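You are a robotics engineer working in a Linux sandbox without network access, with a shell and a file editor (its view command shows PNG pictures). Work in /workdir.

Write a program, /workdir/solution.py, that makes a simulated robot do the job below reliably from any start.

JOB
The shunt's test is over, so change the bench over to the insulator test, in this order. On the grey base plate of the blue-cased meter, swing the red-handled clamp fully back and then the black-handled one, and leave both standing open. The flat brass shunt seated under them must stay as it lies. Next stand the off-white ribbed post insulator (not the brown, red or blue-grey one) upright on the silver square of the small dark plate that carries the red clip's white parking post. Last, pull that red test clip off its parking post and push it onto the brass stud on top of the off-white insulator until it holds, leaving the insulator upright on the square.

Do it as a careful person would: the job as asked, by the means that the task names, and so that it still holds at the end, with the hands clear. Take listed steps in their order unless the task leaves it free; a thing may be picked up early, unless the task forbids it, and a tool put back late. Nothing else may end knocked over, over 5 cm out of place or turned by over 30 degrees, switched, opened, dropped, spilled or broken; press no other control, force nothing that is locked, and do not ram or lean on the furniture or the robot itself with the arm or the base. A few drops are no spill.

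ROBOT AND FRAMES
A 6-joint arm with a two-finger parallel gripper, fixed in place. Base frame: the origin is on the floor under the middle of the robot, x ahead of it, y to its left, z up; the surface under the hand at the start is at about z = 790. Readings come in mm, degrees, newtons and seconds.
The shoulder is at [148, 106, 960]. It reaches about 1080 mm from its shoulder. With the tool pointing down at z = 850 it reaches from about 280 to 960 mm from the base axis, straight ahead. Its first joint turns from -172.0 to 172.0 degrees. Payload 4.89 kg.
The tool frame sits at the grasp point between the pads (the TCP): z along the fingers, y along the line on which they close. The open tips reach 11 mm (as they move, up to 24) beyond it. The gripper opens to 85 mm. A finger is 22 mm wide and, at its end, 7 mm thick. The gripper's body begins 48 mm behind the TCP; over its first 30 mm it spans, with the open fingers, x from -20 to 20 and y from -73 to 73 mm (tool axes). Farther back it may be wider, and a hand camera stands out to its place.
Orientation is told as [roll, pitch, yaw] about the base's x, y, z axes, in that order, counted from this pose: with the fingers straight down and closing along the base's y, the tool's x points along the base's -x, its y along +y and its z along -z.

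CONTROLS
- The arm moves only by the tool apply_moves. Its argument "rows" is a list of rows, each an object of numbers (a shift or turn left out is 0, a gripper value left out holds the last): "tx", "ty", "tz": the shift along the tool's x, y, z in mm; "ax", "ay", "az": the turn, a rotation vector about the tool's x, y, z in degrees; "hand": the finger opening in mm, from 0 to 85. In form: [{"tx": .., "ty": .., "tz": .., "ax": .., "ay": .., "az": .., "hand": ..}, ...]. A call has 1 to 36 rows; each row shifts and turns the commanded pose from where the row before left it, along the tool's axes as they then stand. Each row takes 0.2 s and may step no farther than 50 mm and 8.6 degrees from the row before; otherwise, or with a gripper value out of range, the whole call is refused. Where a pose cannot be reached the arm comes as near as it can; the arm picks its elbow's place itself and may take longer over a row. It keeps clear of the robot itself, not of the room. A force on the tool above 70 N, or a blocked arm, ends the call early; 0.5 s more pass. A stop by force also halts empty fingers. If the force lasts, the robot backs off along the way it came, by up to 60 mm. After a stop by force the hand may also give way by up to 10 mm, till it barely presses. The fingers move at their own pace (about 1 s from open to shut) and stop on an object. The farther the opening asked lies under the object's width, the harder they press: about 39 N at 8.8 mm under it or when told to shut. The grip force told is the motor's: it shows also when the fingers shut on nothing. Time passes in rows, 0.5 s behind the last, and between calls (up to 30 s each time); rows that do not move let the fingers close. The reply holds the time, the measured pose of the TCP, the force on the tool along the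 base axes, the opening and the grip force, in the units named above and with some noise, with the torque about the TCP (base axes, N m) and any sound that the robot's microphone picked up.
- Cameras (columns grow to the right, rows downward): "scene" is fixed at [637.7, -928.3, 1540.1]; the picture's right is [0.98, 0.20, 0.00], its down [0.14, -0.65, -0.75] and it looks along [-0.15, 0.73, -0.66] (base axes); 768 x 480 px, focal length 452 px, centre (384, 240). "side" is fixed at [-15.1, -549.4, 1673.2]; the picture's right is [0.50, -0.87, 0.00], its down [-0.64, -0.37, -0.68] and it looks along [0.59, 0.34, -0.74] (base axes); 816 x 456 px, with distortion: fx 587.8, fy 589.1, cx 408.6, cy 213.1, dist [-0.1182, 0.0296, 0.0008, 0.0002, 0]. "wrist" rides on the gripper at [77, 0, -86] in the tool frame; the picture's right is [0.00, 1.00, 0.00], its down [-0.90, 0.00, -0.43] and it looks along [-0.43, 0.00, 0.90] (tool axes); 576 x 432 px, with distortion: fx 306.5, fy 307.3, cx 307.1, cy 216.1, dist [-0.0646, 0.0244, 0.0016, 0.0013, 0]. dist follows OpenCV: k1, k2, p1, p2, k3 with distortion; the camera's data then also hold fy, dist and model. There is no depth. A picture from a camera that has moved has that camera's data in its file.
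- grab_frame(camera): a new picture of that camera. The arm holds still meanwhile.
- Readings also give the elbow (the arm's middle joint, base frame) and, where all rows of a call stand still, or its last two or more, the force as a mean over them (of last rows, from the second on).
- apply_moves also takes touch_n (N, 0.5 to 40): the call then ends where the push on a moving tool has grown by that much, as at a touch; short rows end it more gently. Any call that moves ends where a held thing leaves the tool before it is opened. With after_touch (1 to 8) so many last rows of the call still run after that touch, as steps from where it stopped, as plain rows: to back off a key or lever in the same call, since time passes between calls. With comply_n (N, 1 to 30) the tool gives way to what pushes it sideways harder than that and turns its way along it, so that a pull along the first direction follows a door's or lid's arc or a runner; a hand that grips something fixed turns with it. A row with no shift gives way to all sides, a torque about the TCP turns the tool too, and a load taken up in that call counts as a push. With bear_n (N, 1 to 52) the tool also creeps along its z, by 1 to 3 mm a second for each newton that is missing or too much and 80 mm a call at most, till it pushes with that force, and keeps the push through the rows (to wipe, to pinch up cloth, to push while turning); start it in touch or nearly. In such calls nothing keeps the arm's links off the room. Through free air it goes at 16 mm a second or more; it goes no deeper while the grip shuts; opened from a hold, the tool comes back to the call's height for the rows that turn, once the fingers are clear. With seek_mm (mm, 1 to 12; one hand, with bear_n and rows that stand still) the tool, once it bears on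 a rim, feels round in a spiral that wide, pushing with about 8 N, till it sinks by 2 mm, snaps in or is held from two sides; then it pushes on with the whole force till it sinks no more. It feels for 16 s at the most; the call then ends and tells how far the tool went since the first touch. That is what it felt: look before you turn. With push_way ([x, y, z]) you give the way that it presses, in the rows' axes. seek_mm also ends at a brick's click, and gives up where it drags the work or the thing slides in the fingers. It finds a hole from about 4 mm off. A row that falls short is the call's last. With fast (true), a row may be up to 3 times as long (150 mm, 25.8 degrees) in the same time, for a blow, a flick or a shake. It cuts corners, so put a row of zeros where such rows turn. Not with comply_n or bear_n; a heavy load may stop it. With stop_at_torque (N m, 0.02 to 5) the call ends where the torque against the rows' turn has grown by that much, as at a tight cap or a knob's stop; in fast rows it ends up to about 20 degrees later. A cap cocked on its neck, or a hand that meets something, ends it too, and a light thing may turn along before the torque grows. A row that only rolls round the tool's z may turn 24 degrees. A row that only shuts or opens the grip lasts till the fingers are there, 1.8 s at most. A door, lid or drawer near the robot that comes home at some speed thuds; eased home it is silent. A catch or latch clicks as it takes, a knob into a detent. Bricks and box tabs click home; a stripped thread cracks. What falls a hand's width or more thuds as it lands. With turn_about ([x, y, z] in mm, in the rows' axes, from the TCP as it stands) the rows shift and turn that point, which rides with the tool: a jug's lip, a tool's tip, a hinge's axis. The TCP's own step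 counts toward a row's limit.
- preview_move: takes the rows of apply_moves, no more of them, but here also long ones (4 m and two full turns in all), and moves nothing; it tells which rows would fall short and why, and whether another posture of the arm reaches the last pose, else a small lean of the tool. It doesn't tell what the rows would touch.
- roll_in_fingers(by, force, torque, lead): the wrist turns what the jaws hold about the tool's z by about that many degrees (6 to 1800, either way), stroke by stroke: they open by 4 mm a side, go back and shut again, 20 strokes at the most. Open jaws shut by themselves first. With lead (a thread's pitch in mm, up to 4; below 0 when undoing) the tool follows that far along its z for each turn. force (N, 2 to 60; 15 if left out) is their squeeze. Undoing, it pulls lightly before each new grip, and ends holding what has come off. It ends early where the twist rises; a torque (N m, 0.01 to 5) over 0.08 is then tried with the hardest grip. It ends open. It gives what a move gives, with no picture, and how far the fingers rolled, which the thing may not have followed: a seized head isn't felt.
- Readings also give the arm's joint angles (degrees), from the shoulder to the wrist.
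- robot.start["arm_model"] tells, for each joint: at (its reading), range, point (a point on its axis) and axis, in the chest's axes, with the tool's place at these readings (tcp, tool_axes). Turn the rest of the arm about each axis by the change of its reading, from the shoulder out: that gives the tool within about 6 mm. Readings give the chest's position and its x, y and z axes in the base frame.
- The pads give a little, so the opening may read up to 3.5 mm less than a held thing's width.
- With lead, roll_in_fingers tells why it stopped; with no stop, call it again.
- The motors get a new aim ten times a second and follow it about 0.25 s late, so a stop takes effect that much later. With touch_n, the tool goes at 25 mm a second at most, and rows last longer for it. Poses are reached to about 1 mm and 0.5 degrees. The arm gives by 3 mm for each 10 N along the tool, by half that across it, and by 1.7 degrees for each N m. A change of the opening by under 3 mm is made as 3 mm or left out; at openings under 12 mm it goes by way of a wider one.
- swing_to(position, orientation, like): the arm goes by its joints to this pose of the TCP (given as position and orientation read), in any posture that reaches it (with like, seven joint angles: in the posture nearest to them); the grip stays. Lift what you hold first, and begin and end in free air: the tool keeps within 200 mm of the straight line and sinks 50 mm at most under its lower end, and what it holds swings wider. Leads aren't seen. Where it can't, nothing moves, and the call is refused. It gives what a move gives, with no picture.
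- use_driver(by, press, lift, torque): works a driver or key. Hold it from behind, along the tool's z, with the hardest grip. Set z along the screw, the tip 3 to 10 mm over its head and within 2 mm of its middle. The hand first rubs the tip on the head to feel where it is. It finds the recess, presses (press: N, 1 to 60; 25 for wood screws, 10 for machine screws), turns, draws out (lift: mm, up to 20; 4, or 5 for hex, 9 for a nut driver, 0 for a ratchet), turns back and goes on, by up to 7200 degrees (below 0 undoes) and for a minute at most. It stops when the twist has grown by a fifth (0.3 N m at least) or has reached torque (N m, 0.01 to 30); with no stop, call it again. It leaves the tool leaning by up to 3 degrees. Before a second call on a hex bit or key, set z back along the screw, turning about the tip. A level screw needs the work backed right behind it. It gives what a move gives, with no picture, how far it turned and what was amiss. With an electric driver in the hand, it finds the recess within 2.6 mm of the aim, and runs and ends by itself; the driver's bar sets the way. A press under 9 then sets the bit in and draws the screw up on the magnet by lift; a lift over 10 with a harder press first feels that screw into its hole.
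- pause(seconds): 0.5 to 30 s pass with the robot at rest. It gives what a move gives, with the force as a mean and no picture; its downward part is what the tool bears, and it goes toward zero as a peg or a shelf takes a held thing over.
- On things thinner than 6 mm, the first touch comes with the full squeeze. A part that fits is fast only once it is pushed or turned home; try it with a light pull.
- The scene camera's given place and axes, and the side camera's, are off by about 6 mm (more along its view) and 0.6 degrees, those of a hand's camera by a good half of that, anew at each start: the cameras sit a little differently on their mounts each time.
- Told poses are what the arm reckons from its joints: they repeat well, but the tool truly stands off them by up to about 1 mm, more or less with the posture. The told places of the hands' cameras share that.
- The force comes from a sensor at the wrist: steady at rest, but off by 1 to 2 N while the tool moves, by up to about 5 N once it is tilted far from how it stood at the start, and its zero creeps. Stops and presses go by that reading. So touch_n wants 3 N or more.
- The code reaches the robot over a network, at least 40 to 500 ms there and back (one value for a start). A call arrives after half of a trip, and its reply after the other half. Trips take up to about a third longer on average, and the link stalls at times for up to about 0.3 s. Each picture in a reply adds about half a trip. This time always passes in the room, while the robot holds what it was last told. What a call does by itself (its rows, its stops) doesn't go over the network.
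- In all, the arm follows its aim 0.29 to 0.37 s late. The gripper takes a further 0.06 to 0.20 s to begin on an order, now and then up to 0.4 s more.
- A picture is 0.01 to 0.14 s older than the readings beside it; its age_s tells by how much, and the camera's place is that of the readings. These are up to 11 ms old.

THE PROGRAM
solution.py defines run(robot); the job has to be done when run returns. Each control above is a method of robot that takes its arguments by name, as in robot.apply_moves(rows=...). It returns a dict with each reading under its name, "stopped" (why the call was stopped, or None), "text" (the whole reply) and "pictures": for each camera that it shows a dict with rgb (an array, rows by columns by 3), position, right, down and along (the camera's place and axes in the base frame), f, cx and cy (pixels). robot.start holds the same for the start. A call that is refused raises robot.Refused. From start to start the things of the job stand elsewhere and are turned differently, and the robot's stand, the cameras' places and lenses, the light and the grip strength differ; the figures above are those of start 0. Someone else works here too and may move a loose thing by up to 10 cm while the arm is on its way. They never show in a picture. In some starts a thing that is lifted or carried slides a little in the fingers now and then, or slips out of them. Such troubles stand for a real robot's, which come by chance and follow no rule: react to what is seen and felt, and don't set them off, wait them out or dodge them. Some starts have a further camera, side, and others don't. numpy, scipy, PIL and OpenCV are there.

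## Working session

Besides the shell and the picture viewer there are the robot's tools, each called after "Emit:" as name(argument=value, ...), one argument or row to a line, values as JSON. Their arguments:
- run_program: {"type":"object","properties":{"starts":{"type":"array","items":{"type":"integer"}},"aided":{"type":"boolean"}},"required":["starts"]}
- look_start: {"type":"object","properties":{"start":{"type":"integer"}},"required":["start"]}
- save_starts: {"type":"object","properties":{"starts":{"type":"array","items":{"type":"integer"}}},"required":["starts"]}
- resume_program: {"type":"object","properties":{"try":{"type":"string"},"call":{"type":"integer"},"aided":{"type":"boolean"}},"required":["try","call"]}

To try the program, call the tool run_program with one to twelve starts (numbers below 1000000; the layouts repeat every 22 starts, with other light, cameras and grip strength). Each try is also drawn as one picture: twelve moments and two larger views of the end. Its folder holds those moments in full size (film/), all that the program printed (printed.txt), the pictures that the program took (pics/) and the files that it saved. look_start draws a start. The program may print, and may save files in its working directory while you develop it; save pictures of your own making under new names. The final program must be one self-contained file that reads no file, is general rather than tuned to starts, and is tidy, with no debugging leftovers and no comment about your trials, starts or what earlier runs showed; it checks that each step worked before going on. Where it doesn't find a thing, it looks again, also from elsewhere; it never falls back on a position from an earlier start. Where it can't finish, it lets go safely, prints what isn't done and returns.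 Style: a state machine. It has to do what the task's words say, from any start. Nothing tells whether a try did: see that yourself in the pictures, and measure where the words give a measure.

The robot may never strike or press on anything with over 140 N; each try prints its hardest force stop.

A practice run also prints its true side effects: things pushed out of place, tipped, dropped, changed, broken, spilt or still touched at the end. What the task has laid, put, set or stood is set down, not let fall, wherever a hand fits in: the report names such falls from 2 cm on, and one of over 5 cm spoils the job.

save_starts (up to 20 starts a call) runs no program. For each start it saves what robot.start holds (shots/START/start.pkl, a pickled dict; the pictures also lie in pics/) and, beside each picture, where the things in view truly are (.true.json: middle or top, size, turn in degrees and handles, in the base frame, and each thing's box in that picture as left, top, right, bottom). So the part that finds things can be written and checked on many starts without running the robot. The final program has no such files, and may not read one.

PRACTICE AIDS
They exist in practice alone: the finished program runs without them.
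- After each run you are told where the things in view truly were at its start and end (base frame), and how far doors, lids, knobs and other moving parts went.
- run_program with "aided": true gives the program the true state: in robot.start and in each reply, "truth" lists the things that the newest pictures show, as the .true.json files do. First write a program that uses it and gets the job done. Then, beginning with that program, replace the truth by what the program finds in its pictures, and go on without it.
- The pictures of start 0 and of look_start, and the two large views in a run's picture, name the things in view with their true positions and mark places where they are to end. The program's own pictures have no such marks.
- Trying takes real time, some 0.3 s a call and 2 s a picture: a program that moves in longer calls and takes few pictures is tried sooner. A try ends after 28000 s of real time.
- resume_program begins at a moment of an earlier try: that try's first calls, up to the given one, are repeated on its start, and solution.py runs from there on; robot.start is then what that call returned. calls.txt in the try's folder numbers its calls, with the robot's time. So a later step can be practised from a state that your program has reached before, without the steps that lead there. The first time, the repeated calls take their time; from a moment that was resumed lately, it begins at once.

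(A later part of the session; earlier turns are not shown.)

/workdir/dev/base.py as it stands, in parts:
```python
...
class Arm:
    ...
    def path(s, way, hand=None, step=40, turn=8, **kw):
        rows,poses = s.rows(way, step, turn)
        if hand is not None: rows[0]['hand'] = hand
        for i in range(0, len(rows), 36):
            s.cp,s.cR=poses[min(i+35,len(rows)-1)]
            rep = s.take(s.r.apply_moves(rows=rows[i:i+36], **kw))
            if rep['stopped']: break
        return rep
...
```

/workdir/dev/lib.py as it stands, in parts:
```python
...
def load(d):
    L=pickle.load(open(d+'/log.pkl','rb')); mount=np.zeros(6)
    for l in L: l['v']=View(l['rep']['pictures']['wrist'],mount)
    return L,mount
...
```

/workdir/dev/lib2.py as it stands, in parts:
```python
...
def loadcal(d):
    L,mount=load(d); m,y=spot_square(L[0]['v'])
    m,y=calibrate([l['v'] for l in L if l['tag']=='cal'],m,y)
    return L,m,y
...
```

View /workdir/dev/v.png

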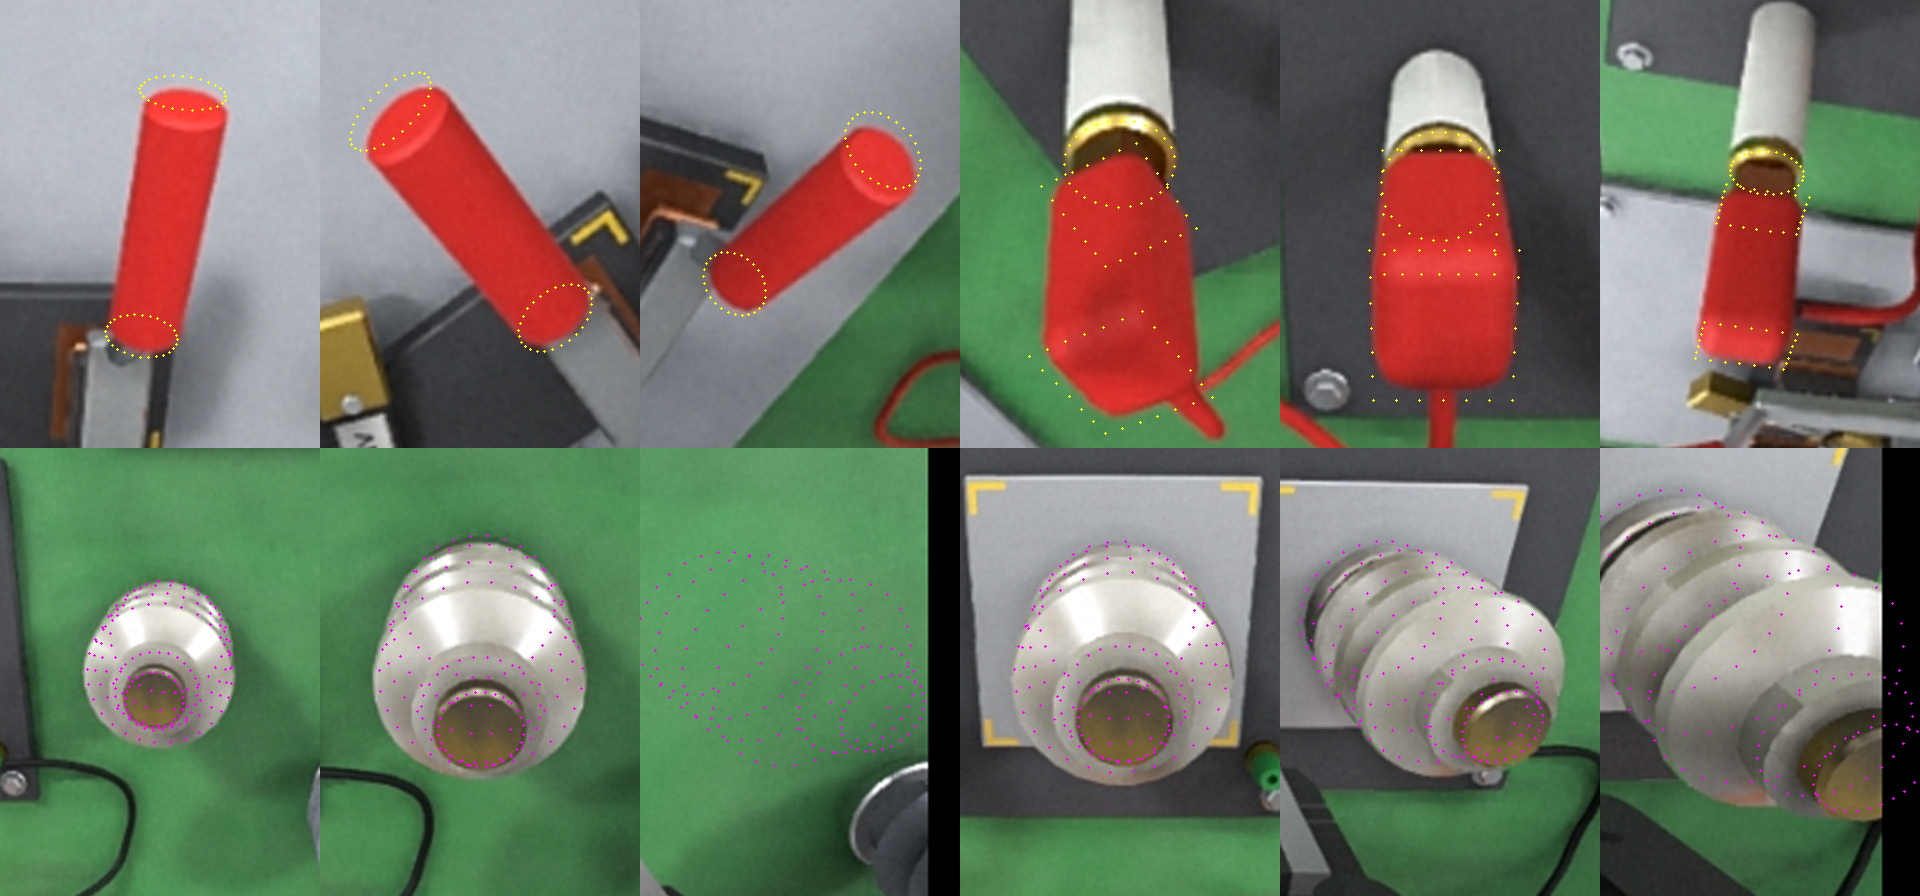

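```bash
cd /workdir && ls . src dev runs && cat src/*.py
```

```text
.:
dev
pics
runs
shots
solution.py
src
start0

dev:
base.py
cam.py
lib.py
lib2.py
m_scene0.png
m_scene1.png
m_wrist0.png
m_wrist1.png
mont.py
sum.sh
t1.py
t2.py
tab.py
v.png
v1.png
viewlog.py
z.py

runs:
003_start0
004_start0
005_start20
006_start0
006_start13
006_start4
007_start1
007_start10
007_start12
007_start14
007_start16
007_start2
007_start3
007_start5
007_start7
007_start8

src:
a_head.py
b_view.py
c_square.py
"""Change the test bench over from the shunt test to the insulator test.

A state machine: find the silver square and calibrate the hand camera on it, swing
the red and then the black clamp open, stand the off-white insulator on the square,
and move the red clip from its parking post to the insulator's stud.  Every step is
checked by sight or by feel.  Lengths are in mm, angles in degrees, forces in N.
"""
import math

import cv2
import numpy as np
from scipy.optimize import least_squares
from scipy.spatial.transform import Rotation

BENCH_Z = 790.0                 # rough height of the bench, refined from the square
UP = np.array([0.0, 0.0, 1.0])

# The hand.
TOOL_DOWN = np.diag([-1.0, 1.0, -1.0])
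CAMERA_AT = np.array([77.0, 0.0, -86.0])
CAMERA_ALONG = np.array([-0.431, 0.0, 0.902])
CAMERA_DOWN = np.array([-0.902, 0.0, -0.431])
WIDE_OPEN = 85.0

# The silver square, with the yellow angle marks in its corners.
SQUARE_HALF = 50.0
SQUARE_RISE = 12.0              # its top over the bench
MARK_CORNER, MARK_ARM, MARK_WIDTH = 49.0, 13.0, 3.0


class Trouble(Exception):
    """A step cannot be finished."""


def unit(vector):
    return vector / np.linalg.norm(vector)


def heading(yaw):
    """The level unit vector at this angle from the base's x."""
    return np.array([math.cos(math.radians(yaw)), math.sin(math.radians(yaw)), 0.0])


def bearing(vector):
    return math.degrees(math.atan2(vector[1], vector[0]))


def spin(axis, angle):
    """The matrix that turns about a unit axis."""
    return Rotation.from_rotvec(np.asarray(axis) * math.radians(angle)).as_matrix()


def angle_between(a, b):
    return math.degrees(math.acos(np.clip(unit(a) @ unit(b), -1.0, 1.0)))


def tool_axes(pitch=0.0, yaw=0.0, roll=0.0):
    """The tool's axes, as columns; a pitch below 0 points the fingers ahead."""
    return Rotation.from_euler("xyz", [roll, pitch, yaw], degrees=True).as_matrix() @ TOOL_DOWN


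def at_height(point, z):
    return np.array([point[0], point[1], z])


def level_distance(a, b):
    return math.hypot(a[0] - b[0], a[1] - b[1])


# ---------------------------------------------------------------- pictures

class View:
    """A picture of the hand camera.  `mount` is the shared correction of the camera's
    told pose: a rotation vector (radians) and a shift, both in the camera's axes."""

    def __init__(self, picture, mount):
        self.rgb = np.asarray(picture["rgb"], np.float32)
        self.mount = mount
        self.told_place = np.array(picture["position"], float)
        u, _, v = np.linalg.svd(np.array([picture[k] for k in ("right", "down", "along")], float))
        self.told_axes = u @ v
        self.focal = np.array([picture["f"], picture.get("fy", picture["f"])], float)
        self.centre = np.array([picture["cx"], picture["cy"]], float)
        self.lens = np.array(picture.get("dist", np.zeros(5)), float)

    def pose(self, mount=None):
        mount = self.mount if mount is None else mount
        return (self.told_place + mount[3:] @ self.told_axes,
                Rotation.from_rotvec(mount[:3]).as_matrix() @ self.told_axes)

    def project(self, points, mount=None):
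        """The pixels of these points; far outside the picture for those not in front."""
        place, axes = self.pose(mount)
        q = (np.asarray(points, float) - place) @ axes.T
        depth = np.maximum(q[..., 2], 1e-3)
        x, y = np.clip(q[..., 0] / depth, -3, 3), np.clip(q[..., 1] / depth, -3, 3)
        k1, k2, p1, p2, k3 = self.lens
        r2 = np.minimum(x * x + y * y, 2.5)
        radial = 1 + r2 * (k1 + r2 * (k2 + r2 * k3))
        bent = np.stack([x * radial + 2 * p1 * x * y + p2 * (r2 + 2 * x * x),
                         y * radial + 2 * p2 * x * y + p1 * (r2 + 2 * y * y)], -1)
        return bent * self.focal + self.centre

    def on_plane(self, pixel, z):
        """Where the ray of a pixel meets the level plane at height z."""
        place, axes = self.pose()
        matrix = np.array([[self.focal[0], 0, self.centre[0]], [0, self.focal[1], self.centre[1]], [0, 0, 1]])
        x, y = cv2.undistortPoints(np.array([[pixel]], float), matrix, self.lens)[0, 0]
        ray = np.array([x, y, 1.0]) @ axes
        return place + ray * (z - place[2]) / min(ray[2], -1e-3)

    def inside(self, pixels):
        rows, columns = self.rgb.shape[:2]
        return ((pixels[..., 0] >= 0) & (pixels[..., 0] <= columns - 1)
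                & (pixels[..., 1] >= 0) & (pixels[..., 1] <= rows - 1))

    def plan(self, image, middle, half, step, yaw=0.0):
        """The image as it falls on the level plane through `middle`, seen from above,
        and the place of each of its cells."""
        ticks = np.arange(-half, half + step / 2, step)
        places = (middle + ticks[:, None, None] * heading(yaw) + ticks[None, :, None] * heading(yaw + 90))
        return sample(image, self.project(places)), places


def sample(image, pixels):
    """The image at an array (rows, columns, 2) of pixels; 0 outside it."""
    pixels = pixels.astype(np.float32)
    return cv2.remap(image, pixels[..., 0], pixels[..., 1], cv2.INTER_LINEAR)


def blur(image, sigma):
    return cv2.GaussianBlur(np.asarray(image, np.float32), (0, 0), sigma)


def ramp(value, low, high):
    """0 at `low`, 1 at `high`, straight in between."""
    return np.clip((value - low) / (high - low), 0.0, 1.0).astype(np.float32)


def peaks(score, places, least, apart, most):
    """The places of the best local maxima of a score map, with their scores."""
    score = score.copy()
    found = []
    while len(found) < most and score.max() > least:
        best = np.unravel_index(np.argmax(score), score.shape)
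        found.append((places[best], float(score[best])))
        score[np.linalg.norm(places - places[best], axis=-1) < apart] = -np.inf
    return found


# ---------------------------------------------------------------- the silver square

def mark_places(middle, yaw):
    """The outer corners of the four yellow marks."""
    return np.array([middle + MARK_CORNER * math.sqrt(2) * heading(yaw + 45 + 90 * k) for k in range(4)])


def find_marks(view, middle, yaw, slack):
    """The pixels of those marks that show within `slack` of where they are expected."""
    step, half = 0.5, 12.0
    ticks = np.arange(-half, half + step / 2, step) - MARK_ARM / 2
    inward = [ramp(ticks, step / 2, -step / 2) * ramp(ticks, -size - step / 2, -size + step / 2)
              for size in (MARK_ARM, MARK_WIDTH)]
    template = blur(np.maximum(np.outer(inward[0], inward[1]), np.outer(inward[1], inward[0])), 2.0)
    yellow = np.minimum(view.rgb[..., 0], view.rgb[..., 1]) - view.rgb[..., 2]
    found = {}
    for k, corner in enumerate(mark_places(middle, yaw)):
        turn = yaw + 90 * k
        out = heading(turn) + heading(turn + 90)
        patch, _ = view.plan(yellow, corner - out * MARK_ARM / 2, half + slack, step, turn)
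        match = cv2.matchTemplate(patch, template, cv2.TM_CCOEFF_NORMED)
        i, j = np.unravel_index(np.argmax(match), match.shape)
        if match[i, j] < 0.7 or min(i, j) == 0 or max(i, j) == len(match) - 1:
            continue
        shift = [(index + (a - c) / (2 * (a - 2 * b + c))) * step - slack
                 for index, (a, b, c) in ((i, match[i - 1:i + 2, j]), (j, match[i, j - 1:j + 2]))]
        found[k] = view.project(corner + shift[0] * heading(turn) + shift[1] * heading(turn + 90))
    return found


def spot_square(view):
    """The middle and turn of a bright square with yellow marks on a dark plate, or None."""
    step = 4.0
    z = BENCH_Z + SQUARE_RISE
    light = view.rgb.mean(-1) + 4
    colourful = (view.rgb.max(-1) - view.rgb.min(-1)) / light
    features = np.dstack([np.log(light), np.minimum(colourful, 0.5), np.ones_like(light)])
    plan, places = view.plan(features, view.on_plane(view.centre, z), 520, step)
    ticks = np.arange(-96, 97, step)
    best = []
    for yaw in range(-45, 45, 5):
        c, s = heading(yaw)[:2]
        reach = np.maximum(abs(ticks[:, None] * c + ticks * s), abs(ticks * c - ticks[:, None] * s))
        inner, rim = (cv2.filter2D(plan, -1, (zone / zone.sum()).astype(np.float32))
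                      for zone in (reach < SQUARE_HALF - 2, abs(reach - SQUARE_HALF - 10) < 8))
        score = np.minimum(inner[..., 0] - rim[..., 0], 1.2) - 3 * (inner[..., 1] + rim[..., 1])
        score[rim[..., 2] < 0.999] = -np.inf
        best += [(value, yaw, place) for place, value in peaks(score, places, -0.3, 80, 3)]
    for _, yaw, place in sorted(best, key=lambda entry: -entry[0])[:30]:
        marks = find_marks(view, place, yaw, 10)
        if len(marks) == 4:
            corners = np.array([view.on_plane(marks[k], z) for k in range(4)])
            return corners.mean(0), bearing(corners[0] + corners[3] - corners[1] - corners[2])
    return None


def calibrate(views, middle, yaw):
    """Fit the camera's mount and the square's pose to the marks in all views.
    Sets the shared mount; returns the square's middle and turn, or None."""
    mount = views[0].mount
    spread = np.array([0.01] * 3 + [6.0] * 3)
    for slack in (16, 4):
        sightings = [(view, k, pixel) for view in views
                     for k, pixel in find_marks(view, middle, yaw, slack).items()]
        if len(sightings) < 14:
            return None

        def misses(x):
            corners = mark_places(x[6:9], x[9])
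            return np.concatenate([view.project(corners[k], x[:6]) - pixel for view, k, pixel in sightings])

        fit = least_squares(lambda x: np.r_[misses(x), 0.4 * x[:6] / spread], np.r_[mount, middle, yaw],
                            x_scale=np.r_[spread, [5.0] * 3, 1.0], loss="soft_l1", f_scale=0.7)
        mount[:], middle, yaw = fit.x[:6], fit.x[6:9], fit.x[9]
    return (middle, yaw) if np.median(abs(misses(fit.x))) < 1.0 else None
```

```bash
cd /workdir && cat solution.py && cat dev/lib.py dev/lib2.py dev/mont.py dev/viewlog.py
```

```text
import math, pickle
import numpy as np
from scipy.spatial.transform import Rotation as Rot
DOWN = np.diag([-1.0, 1.0, -1.0])
STD=('t','position','orientation','wrist_force','moment','finger_gap','gripper_force','joint angles','elbow','chest position','chest axes',"joints allow a turn about the tool's z of",'stops so far')
def ori(pitch=0, yaw=0, roll=0):
    return Rot.from_euler('xyz', [roll, pitch, yaw], degrees=True).as_matrix() @ DOWN
class Arm:
    def __init__(s, robot):
        s.r = robot; s.take(robot.start); s.log=[]; s.cp,s.cR=s.p,s.R
    def take(s, rep):
        s.rep = rep
        s.p = np.array(rep['position'], float)
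        s.R = Rot.from_euler('xyz', rep['orientation'], degrees=True).as_matrix() @ DOWN
        if rep['stopped']: s.cp,s.cR=s.p,s.R
        return rep
    def rows(s, way, step=40, turn=8):
        p, R = s.cp, s.cR; rows = []; poses=[]
        for q, Q in way:
            q = np.array(q, float)
            w = Rot.from_matrix(R.T @ Q).as_rotvec()
            n = max(1, math.ceil(np.linalg.norm(q - p) / step), math.ceil(np.degrees(np.linalg.norm(w)) / turn))
            d = (q - p) / n
            for i in range(n):
                t = R.T @ d; a = np.degrees(w / n)
                rows.append(dict(tx=t[0], ty=t[1], tz=t[2], ax=a[0], ay=a[1], az=a[2]))
                R = R @ Rot.from_rotvec(w / n).as_matrix(); p=p+d; poses.append((p,R))
        return [{k: float(v) for k, v in r.items()} for r in rows], poses
    def go(s, p, R=None, hand=None, step=40, turn=8, **kw):
        return s.path([(p, s.cR if R is None else R)], hand, step, turn, **kw)
    def path(s, way, hand=None, step=40, turn=8, **kw):
        rows,poses = s.rows(way, step, turn)
        if hand is not None: rows[0]['hand'] = hand
        for i in range(0, len(rows), 36):
            s.cp,s.cR=poses[min(i+35,len(rows)-1)]
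            rep = s.take(s.r.apply_moves(rows=rows[i:i+36], **kw))
            if rep['stopped']: break
        return rep
    def grip(s, w):
        return s.take(s.r.apply_moves(rows=[{'hand': w}]))
    def snap(s, tag='', cam='wrist'):
        rep = s.r.grab_frame(camera=cam)
        s.log.append(dict(tag=tag, rep=rep, p=s.p, R=s.R, gap=s.rep['finger_gap']))
        return rep
    def show(s, tag=''):
        r = s.rep
        print(tag, r['t'], r['position'], r['orientation'], 'e',np.round(s.p-s.cp,1),'F', r['wrist_force'], 'gap', r['finger_gap'], r['gripper_force'], *[l[:200] for l in r['text'].split('\n') if l.split(':')[0] not in STD])
def T(name, rep, near=None):
    c=[t for t in rep['truth'] if t['name']==name]
    if near is not None: c.sort(key=lambda t: np.linalg.norm(np.array(t['centre'])-near))
    return c[0] if c else None
def brief(t): return t and {k:t[k] for k in ('centre','now','tilt','yaw','foot_top_z') if k in t}
def run(robot):
    a = Arm(robot)
    try: job(a, robot)
    finally: pickle.dump(a.log, open('log.pkl', 'wb'))
def job(a, robot):
    def view(tag, target, pitch, yaw, dist, up=0.12):
        R = ori(pitch, yaw)
        d = np.array([-0.4314, 0, 0.9022]) + up*np.array([0.9022,0,0.4314]); d/=np.linalg.norm(d)
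        p = np.array(target) - R @ d * dist - R @ np.array([77, 0, -86.])
        a.go(p,R)
        if np.abs(a.p-a.cp).max()>1.5 or a.rep['stopped']: a.show(tag)
        return a.snap(tag)
    a.go([480,-60,1130], ori(-5),hand=85); r=a.snap('survey')
    P = np.array(T('earth plate',r)['top'])
    clip0=P+[-20,-115,93]
    pivs=[P+[115,-340,42],P+[115,-440,42]]
    view('cal',P,0,0,370); view('cal',P,-15,75,300); view('cal',P,-25,0,300); view('cal',P,-15,-75,300); view('cal',P,5,0,275)
    a.go([P[0]-30,P[1]-200,1020],ori())
    mid=P+[-20,-390,79]
    view('clampA',mid,0,0,230); view('clampB',mid,-10,-40,220); view('clampC',mid,-25,20,220)
    for piv,name in list(zip(pivs,('micro-ohmmeter left clamp','micro-ohmmeter right clamp'))):
        def H(deg, r=151.6):
            t=np.radians(14.1+deg); return piv+r*np.array([-np.cos(t),0,np.sin(t)])
        now=0
        for d1,p0,p1 in [(27,-53,-26),(54,-58,-31),(78,-60,-36)]:
            R=ori(p0)
            if now==0: a.path([(H(0)-R[:,2]*80+[0,0,50],R),(H(0)-R[:,2]*60,R)],hand=45)
            a.go(H(now),R,step=15); a.grip(0)
            a.path([(H(now+(d1-now)*u),ori(p0+(p1-p0)*u)) for u in np.linspace(0,1,12)[1:]])
            if a.rep['stopped']: a.show('stroke')
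            if d1>70:
                a.path([(H(d1+u),ori(p1+u)) for u in np.linspace(0,6,13)[1:]],touch_n=12)
            a.grip(45); now=d1
        a.go(a.p-a.R[:,2]*80+[-30,0,-30]); print(brief(T(name,a.snap('open')))['now'])
        a.go(a.p+[-60,0,0])
    a.go([P[0]-20,P[1]+170,1040],ori(),hand=85)
    c=np.array(T('post insulator',a.snap('insSurvey'),P)['centre'])
    for k in range(4):
        r=view('ins',c,0,0,220,0.0); t=T('post insulator',r,c); print('ins',c,brief(t)); c=np.array(t['centre'])
        if t['tilt']>10: return
        others=[np.array(t['centre'])[:2]-c[:2] for t in r['truth'] if t['name'] in('post insulator','surge arrester','voltage transformer') and np.linalg.norm(np.array(t['centre'])-c)>20]
        def clear(y):
            u=ori(0,y)[:2,1]; return min([np.linalg.norm(o-s*u*55) for o in others for s in (1,-1)]+[90])-abs(y)*.05
        yaw=max(range(-90,91,10),key=clear); R=ori(0,yaw)
        a.go([c[0],c[1],915],R); t=T('post insulator',a.snap('insAbove'),c)
        if np.linalg.norm(np.array(t['centre'])-c)>2: print('MOVED',brief(t)); c=np.array(t['centre']); a.go(a.p+[0,0,40]); continue
        a.go([c[0],c[1],c[2]+6],R,step=15); a.grip(0); a.snap('insHeld')
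        a.go([c[0],c[1],880],step=6)
        if not a.rep['stopped']: a.go([P[0],P[1],880],step=12)
        a.show('carry'); print(brief(T('post insulator',a.snap('insCarried'),a.p)))
        if a.rep['stopped'] or a.rep['finger_gap']<55:
            a.grip(85); a.go([a.p[0],a.p[1],960]); t=T('post insulator',a.snap('insLost'),a.p); print('LOST',brief(t)); c=np.array(t['centre']); continue
        a.go([P[0],P[1],845],step=3,touch_n=6); a.show('down')
        a.grip(85); a.go([P[0],P[1],960]); break
    t=T('post insulator',view('stud',P+[0,0,90],0,0,170,0),P); print(brief(t)); c=np.array(t['centre'])
    view('clipA',clip0,-20,-30,190,0)
    a.go([clip0[0],clip0[1],965],ori(),hand=50); a.snap('clipB')
    a.go([clip0[0],clip0[1],908],step=15); a.grip(0); a.snap('clipGrip')
    a.go([clip0[0],clip0[1],955],step=4); a.show('pull')
    if not a.rep['stopped']: a.go([c[0],c[1],955],step=12)
    a.show('carry'); print(brief(T('test clip',a.snap('clipCarried'))))
    if a.rep['stopped'] or a.rep['finger_gap']<15:
        a.grip(85); a.go([a.p[0],a.p[1],1000]); t=T('test clip',a.snap('clipLost')); print('LOST',brief(t))
        view('clipLost',t['centre'],0,0,290);view('clipLost',t['centre'],-15,50,290); return
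    a.go([c[0],c[1],925],step=2,touch_n=4); a.show('touch'); z=a.p[2]
    for dz in range(3,33,3):
        a.go([c[0],c[1],z-dz])
        if a.rep['wrist_force'][2]>48 or 'heard' in a.rep['text']: break
    a.show('push')
    a.go([c[0],c[1],a.p[2]])
    a.grip(50); a.go([c[0],c[1],1000]); print(brief(T('test clip',a.snap('end'))))
import glob,pickle,sys,time,os,json
import numpy as np, cv2
sys.path.insert(0,'/workdir/dev')
from mont import mont
src=''.join(open(f).read() for f in sorted(glob.glob('/workdir/src/*.py')))
exec(compile(src,'sol','exec'),globals())
def TT(l,name,near=None):
    c=[t for t in l['rep']['truth'] if t['name']==name]
    if near is not None: c.sort(key=lambda t: np.linalg.norm(np.array(t['centre'])-near))
    return c[0] if c else None
def load(d):
    L=pickle.load(open(d+'/log.pkl','rb')); mount=np.zeros(6)
    for l in L: l['v']=View(l['rep']['pictures']['wrist'],mount)
    return L,mount
np.set_printoptions(precision=2,suppress=True,linewidth=200)
from lib import *
def loadcal(d):
    L,mount=load(d); m,y=spot_square(L[0]['v'])
    m,y=calibrate([l['v'] for l in L if l['tag']=='cal'],m,y)
    return L,m,y
def tag(L,t): return [l for l in L if l['tag']==t]
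def crop(v,P,w,h,s,curves=(),col=(255,0,255)):
    u=v.project(P); x0,y0=u[0]-w,u[1]-h
    M=np.array([[s,0,-x0*s],[0,s,-y0*s]])
    im=cv2.warpAffine(np.ascontiguousarray(v.rgb[...,::-1]).astype(np.uint8),M,(int(2*w*s),int(2*h*s)),flags=cv2.INTER_CUBIC)
    for c in curves:
        for q in (v.project(c)-[x0,y0])*s: cv2.circle(im,tuple(int(round(k)) for k in q),1,col,-1)
    return im
def ring(c,ax,r,n=28):
    a=unit(np.cross(ax,[0.3,0.9,0.1])); b=np.cross(ax,a); t=np.linspace(0,2*np.pi,n,endpoint=False)
    return c+r*(np.cos(t)[:,None]*a+np.sin(t)[:,None]*b)
import cv2,numpy as np,sys
def mont(ims,cols,size=None):
    if size: ims=[cv2.resize(i,size,interpolation=cv2.INTER_AREA) for i in ims]
    while len(ims)%cols: ims.append(np.zeros_like(ims[0]))
    return np.vstack([np.hstack(ims[i:i+cols]) for i in range(0,len(ims),cols)])
if __name__=='__main__':
    for cam in ['wrist','scene']:
        for k in range(2):
            ims=[]
            for s in range(k*12,k*12+12):
                im=cv2.imread(f'shots/{s}/pics/000_{cam}.png'); cv2.putText(im,str(s),(5,30),0,1,(0,255,255),2); ims.append(im)
            cv2.imwrite(f'dev/m_{cam}{k}.png',mont(ims,4 if cam=='wrist' else 3,(480,360) if cam=='wrist' else (640,400)))
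import pickle,sys,cv2,numpy as np
sys.path.insert(0,'dev')
from mont import mont
L=pickle.load(open(sys.argv[1],'rb'))
idx=[int(i) for i in sys.argv[2].split(',')]
sc=float(sys.argv[3]); cols=int(sys.argv[4])
ims=[cv2.resize(list(L[i]['rep']['pictures'].values())[0]['rgb'][...,::-1],None,fx=sc,fy=sc,interpolation=cv2.INTER_CUBIC) for i in idx]
cv2.imwrite('dev/v.png',mont(ims,cols))
```

```bash
cd /workdir && python3 - <<'E'
import sys; sys.path.insert(0,'dev')
from lib2 import *
L,m,y=loadcal('runs/007_start1')
print([(i,l['tag']) for i,l in enumerate(L)])
E
python3 dev/viewlog.py runs/007_start1/log.pkl 0,6,7,8,9,10,11,12,13 0.9 3; cat shots/0/pics/000_scene.true.json | python3 -c "
import json,sys
for t in json.load(sys.stdin): print(t)" | cut -c1-600
```

```text
[(0, 'survey'), (1, 'cal'), (2, 'cal'), (3, 'cal'), (4, 'cal'), (5, 'cal'), (6, 'clampA'), (7, 'clampB'), (8, 'clampC'), (9, 'open'), (10, 'open'), (11, 'insSurvey'), (12, 'ins'), (13, 'insAbove'), (14, 'insHeld'), (15, 'insCarried'), (16, 'stud'), (17, 'clipA'), (18, 'clipB'), (19, 'clipGrip'), (20, 'clipCarried'), (21, 'end')]
time_s
things
```

View /workdir/dev/v.png

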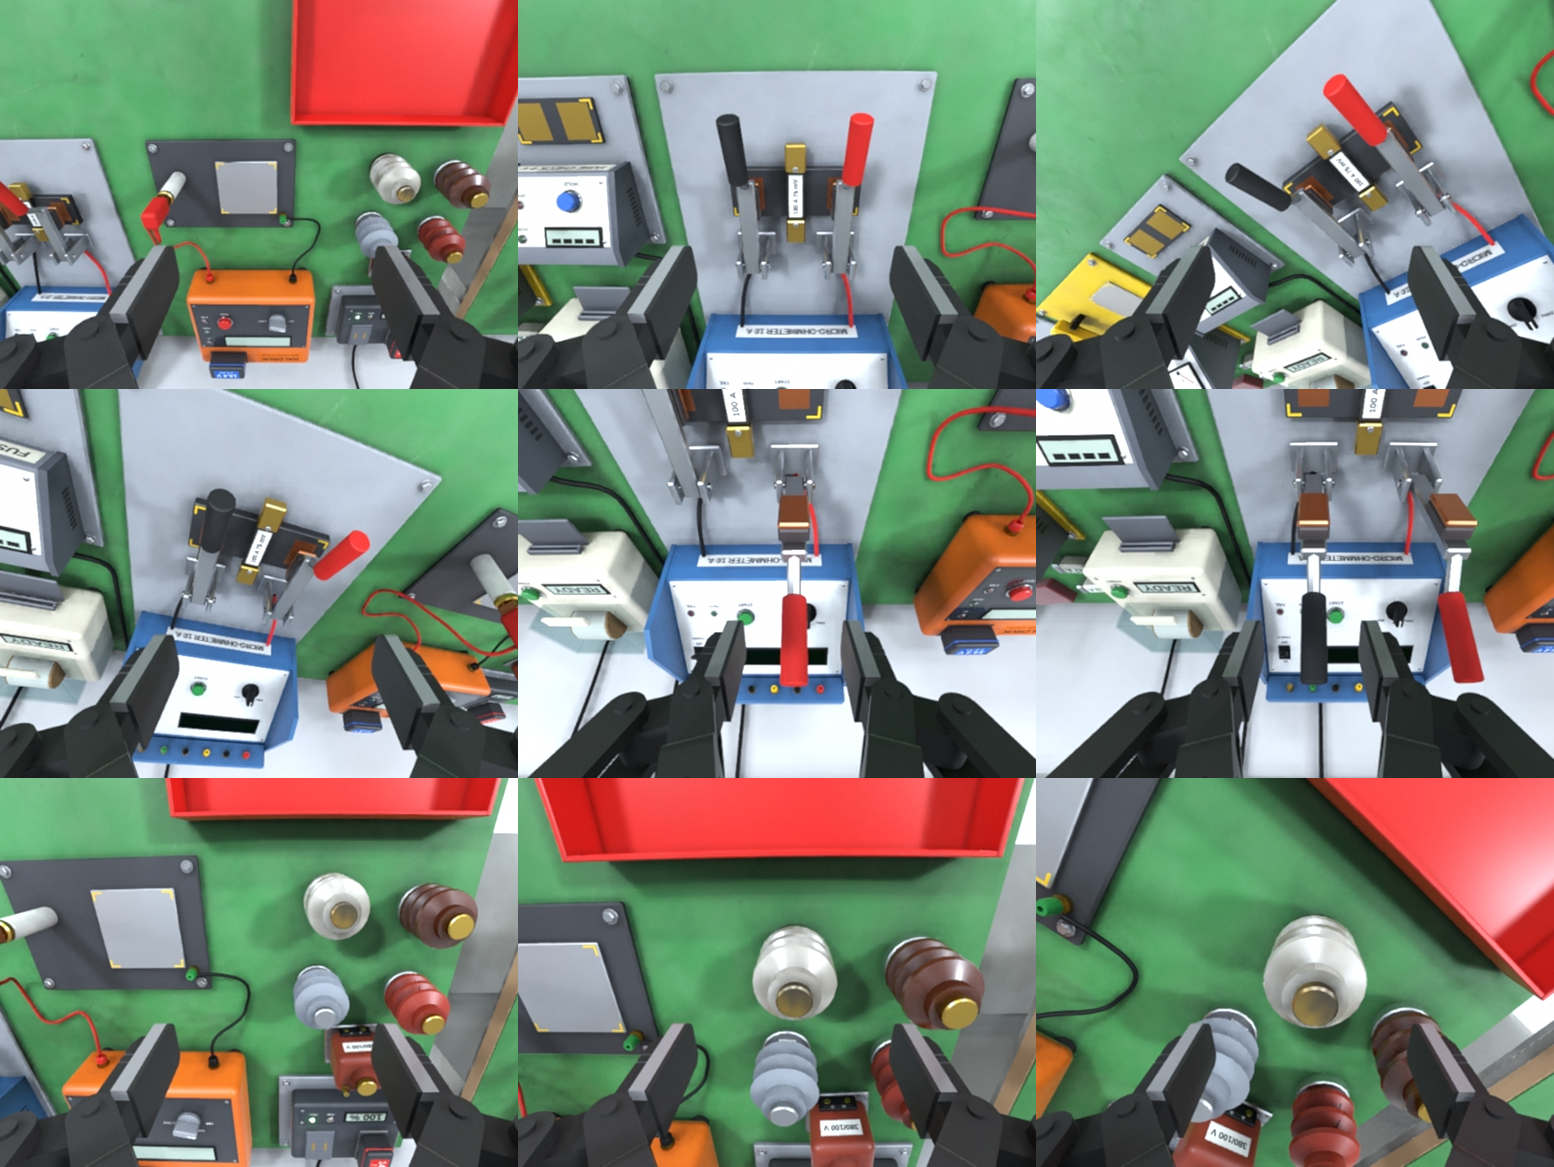

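```bash
cd /workdir && python3 dev/viewlog.py runs/007_start1/log.pkl 14,15,16,17,18,19,20,21 0.9 3; python3 - <<'E'
import json
d=json.load(open('/workdir/shots/0/pics/000_scene.true.json'))
for t in d['things']: print({k:v for k,v in t.items() if k!='box'})
E
```

```text
{'name': 'micro-ohmmeter left clamp', 'centre': [604.0, -500.0, 852.0], 'handles': [[543.0, -500.0, 881.0]], 'moves': 'turns', 'axis': [0.0, 1.0, 0.0], 'pivot': [690.0, -500.0, 844.0], 'now': -0.0, 'shut_open': [0.0, 80.0]}
{'name': 'micro-ohmmeter right clamp', 'centre': [604.0, -600.0, 852.0], 'handles': [[543.0, -600.0, 881.0]], 'moves': 'turns', 'axis': [0.0, 1.0, 0.0], 'pivot': [690.0, -600.0, 844.0], 'now': -0.0, 'shut_open': [0.0, 80.0]}
{'name': 'current shunt', 'centre': [607.0, -526.0, 816.0], 'size': [120.0, 22.0, 14.0], 'yaw': -7.0, 'tilt': 2, 'foot_top_z': [807.0, 825.0]}
{'name': 'post insulator', 'centre': [533.0, 51.0, 835.0], 'size': [60.0, 60.0, 90.0], 'yaw': 112.0, 'tilt': 0, 'foot_top_z': [790.0, 880.0]}
{'name': 'earth plate', 'top': [575.0, -160.0, 802.0], 'size': [100.0, 100.0], 'yaw': -90.0}
{'name': 'test clip', 'centre': [555.0, -275.0, 895.0], 'size': [22.0, 26.0, 58.0], 'yaw': -90.0, 'tilt': 0, 'foot_top_z': [866.0, 925.0]}
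{'name': 'red test lead', 'centre': [663.0, -305.0, 829.0], 'corners': [[642.0, -351.0, 803.0], [715.0, -344.0, 793.0], [741.0, -240.0, 835.0], [571.0, -275.0, 910.0]], 'top_z': 910.0}
{'name': 'insulation tester test button', 'centre': [820.0, -210.0, 887.0], 'handles': [[820.0, -210.0, 891.0]], 'moves': 'slides', 'axis': [0.0, 0.0, -1.0], 'now': -0.0, 'shut_open': [0.0, 3.0]}
{'name': 'insulation tester range dial', 'centre': [812.0, -110.0, 891.0], 'handles': [[812.0, -110.0, 896.0]], 'moves': 'turns', 'axis': [0.0, 0.0, -1.0], 'pivot': [812.0, -110.0, 880.0], 'now': 0.0, 'shut_open': [0.0, 150.0]}
{'name': 'black earth lead', 'centre': [679.0, -56.0, 808.0], 'corners': [[630.0, -90.0, 812.0], [741.0, -80.0, 835.0], [702.0, -42.0, 799.0], [642.0, -43.0, 798.0]], 'top_z': 835.0}
{'name': 'capacitor', 'centre': [869.0, -247.0, 1409.0], 'size': [50.0, 50.0, 99.0], 'yaw': -91.0, 'tilt': 0, 'foot_top_z': [1360.0, 1459.0]}
{'name': 'capacitor', 'centre': [869.0, -160.0, 1409.0], 'size': [50.0, 50.0, 99.0], 'yaw': -91.0, 'tilt': 0, 'foot_top_z': [1360.0, 1459.0]}
{'name': 'capacitor', 'centre': [868.0, -333.0, 1409.0], 'size': [50.0, 50.0, 99.0], 'yaw': -89.0, 'tilt': 0, 'foot_top_z': [1360.0, 1459.0]}
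```

View /workdir/dev/v.png

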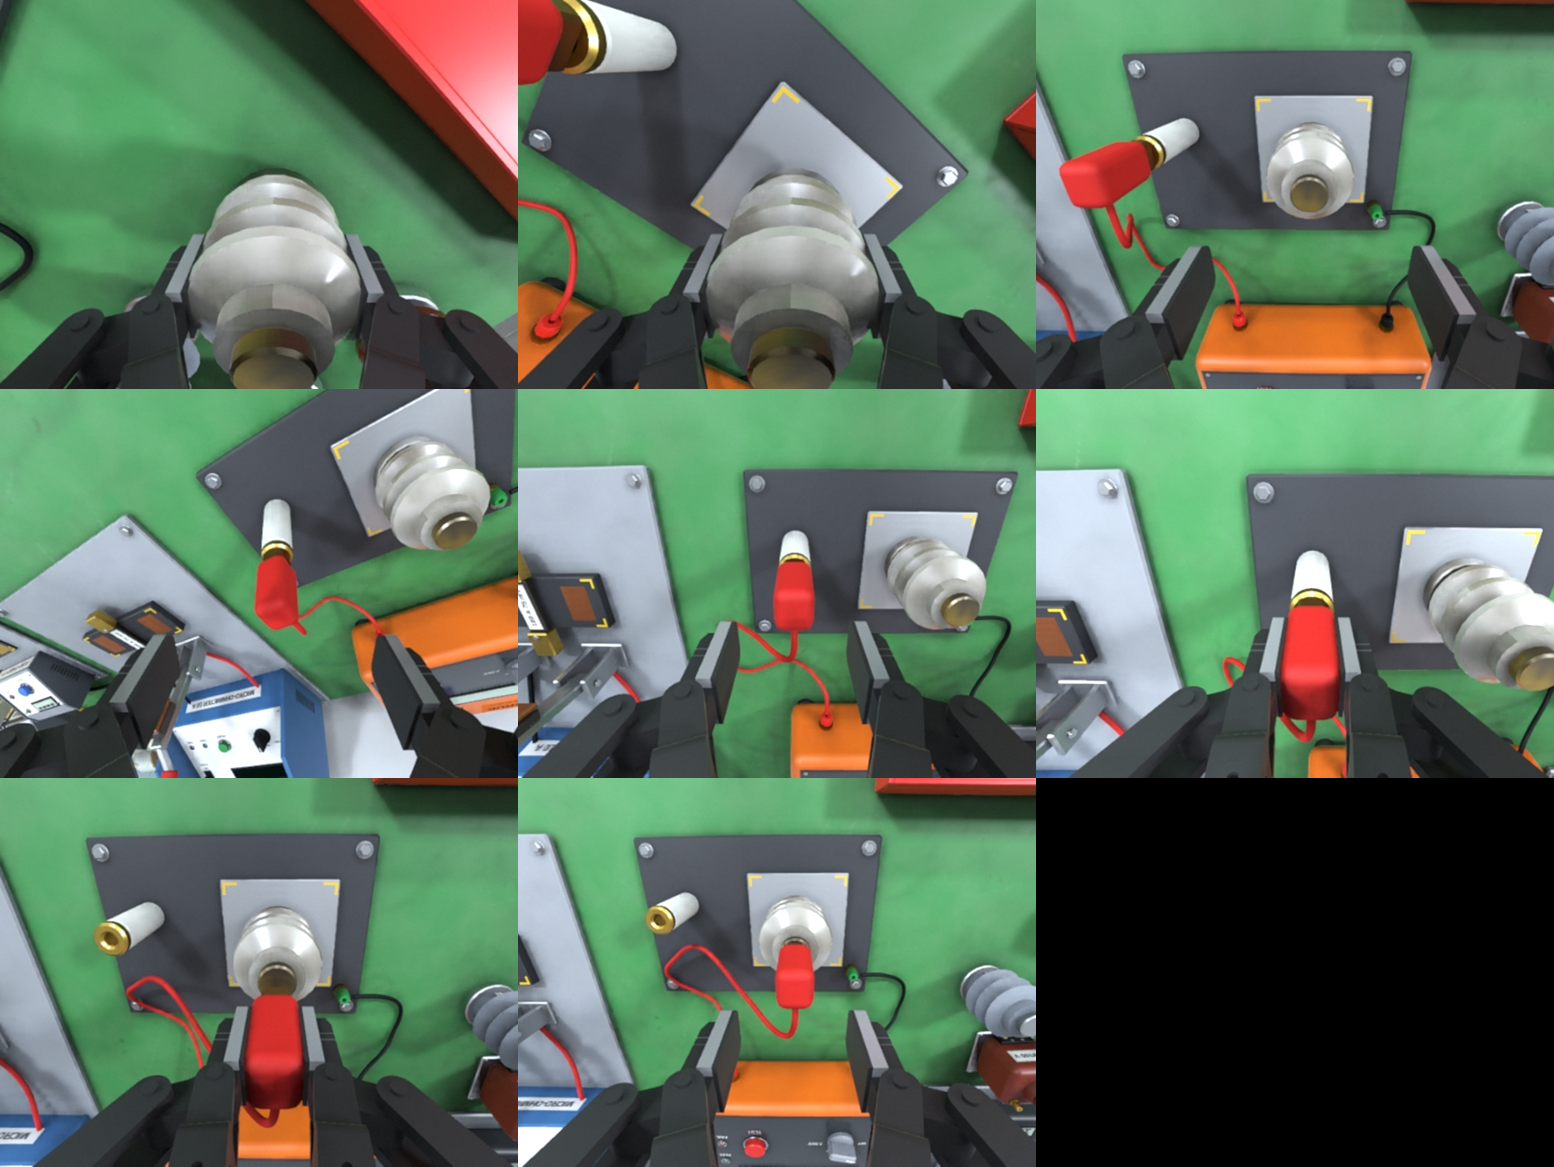

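```bash
cd /workdir && python3 - <<'E'
import json,glob,numpy as np
names={}
for s in range(22):
    T=[]
    for f in glob.glob(f'shots/{s}/pics/*.true.json'):
        for t in json.load(open(f))['things']:
            k=(t['name'],tuple(t.get('centre',t.get('top',[0]))))
            if k not in [x[0] for x in T]: T.append((k,t))
    T=[t for _,t in T]
    for t in T: names.setdefault(t['name'],set()).add(str(t.get('size')))
    P=np.array([t for t in T if t['name']=='earth plate'][0]['top'])
    I=[t for t in T if t['name'] in('post insulator','surge arrester','voltage transformer')]
    print(s,P[:2],[(t['name'][:4],[int(v) for v in (np.array(t['centre'])-P)[:2]]) for t in I])
for k,v in names.items(): print(k,v)
E
```

```text
0 [ 575. -160.] [('post', [-42, 211])]
1 [ 625. -110.] [('post', [-35, 230]), ('surg', [75, 220]), ('post', [-25, 340]), ('post', [85, 340])]
2 [575.  40.] [('post', [-74, 209]), ('post', [296, -377]), ('post', [297, -283]), ('post', [297, -471])]
3 [575.  40.] [('post', [7, 224]), ('post', [297, -376]), ('post', [297, -283]), ('post', [297, -471])]
4 [575. -60.] [('post', [142, 180])]
5 [625.  40.] [('post', [-35, 230])]
6 [575. -60.] [('post', [-35, 230]), ('post', [297, -283])]
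7 [ 625. -160.] [('post', [-63, 169])]
8 [675.  40.] [('post', [-63, 188])]
9 [575. -10.] [('post', [-35, 230]), ('post', [297, -283]), ('post', [296, -377])]
10 [ 575. -110.] [('post', [-11, 171]), ('post', [297, -283])]
11 [625. -60.] [('post', [-12, 230])]
12 [575. -10.] [('post', [-60, 159])]
13 [725. -60.] [('post', [-3, 150])]
14 [625. -10.] [('post', [-62, 111])]
15 [575. -10.] [('post', [-51, 170]), ('surg', [39, 220])]
16 [ 625. -110.] [('post', [-76, 173]), ('post', [-81, 340]), ('surg', [19, 220]), ('post', [29, 340]), ('volt', [124, 280])]
17 [675. -10.] [('post', [-65, 184])]
18 [625.  40.] [('post', [-35, 230]), ('surg', [75, 220]), ('post', [-25, 340])]
19 [625.  40.] [('post', [-35, 230]), ('surg', [75, 220]), ('post', [-25, 340]), ('post', [85, 340])]
20 [ 725. -160.] [('post', [-12, 224])]
21 [ 575. -110.] [('post', [-81, 146]), ('post', [297, -283])]
micro-ohmmeter left clamp {'None'}
micro-ohmmeter right clamp {'None'}
current shunt {'[120.0, 22.0, 14.0]'}
post insulator {'[60.0, 60.0, 90.0]'}
earth plate {'[100.0, 100.0]'}
test clip {'[22.0, 26.0, 58.0]'}
red test lead {'None'}
insulation tester test button {'None'}
insulation tester range dial {'None'}
black earth lead {'None'}
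capacitor {'[50.0, 50.0, 99.0]'}
surge arrester {'[60.0, 60.0, 90.0]'}
parts tray {'[300.0, 200.0, 45.0]'}
fuse checker test button {'None'}
micro-ohmmeter range dial {'None'}
micro-ohmmeter start button {'None'}
voltage transformer {'[80.0, 70.0, 90.0]'}
```

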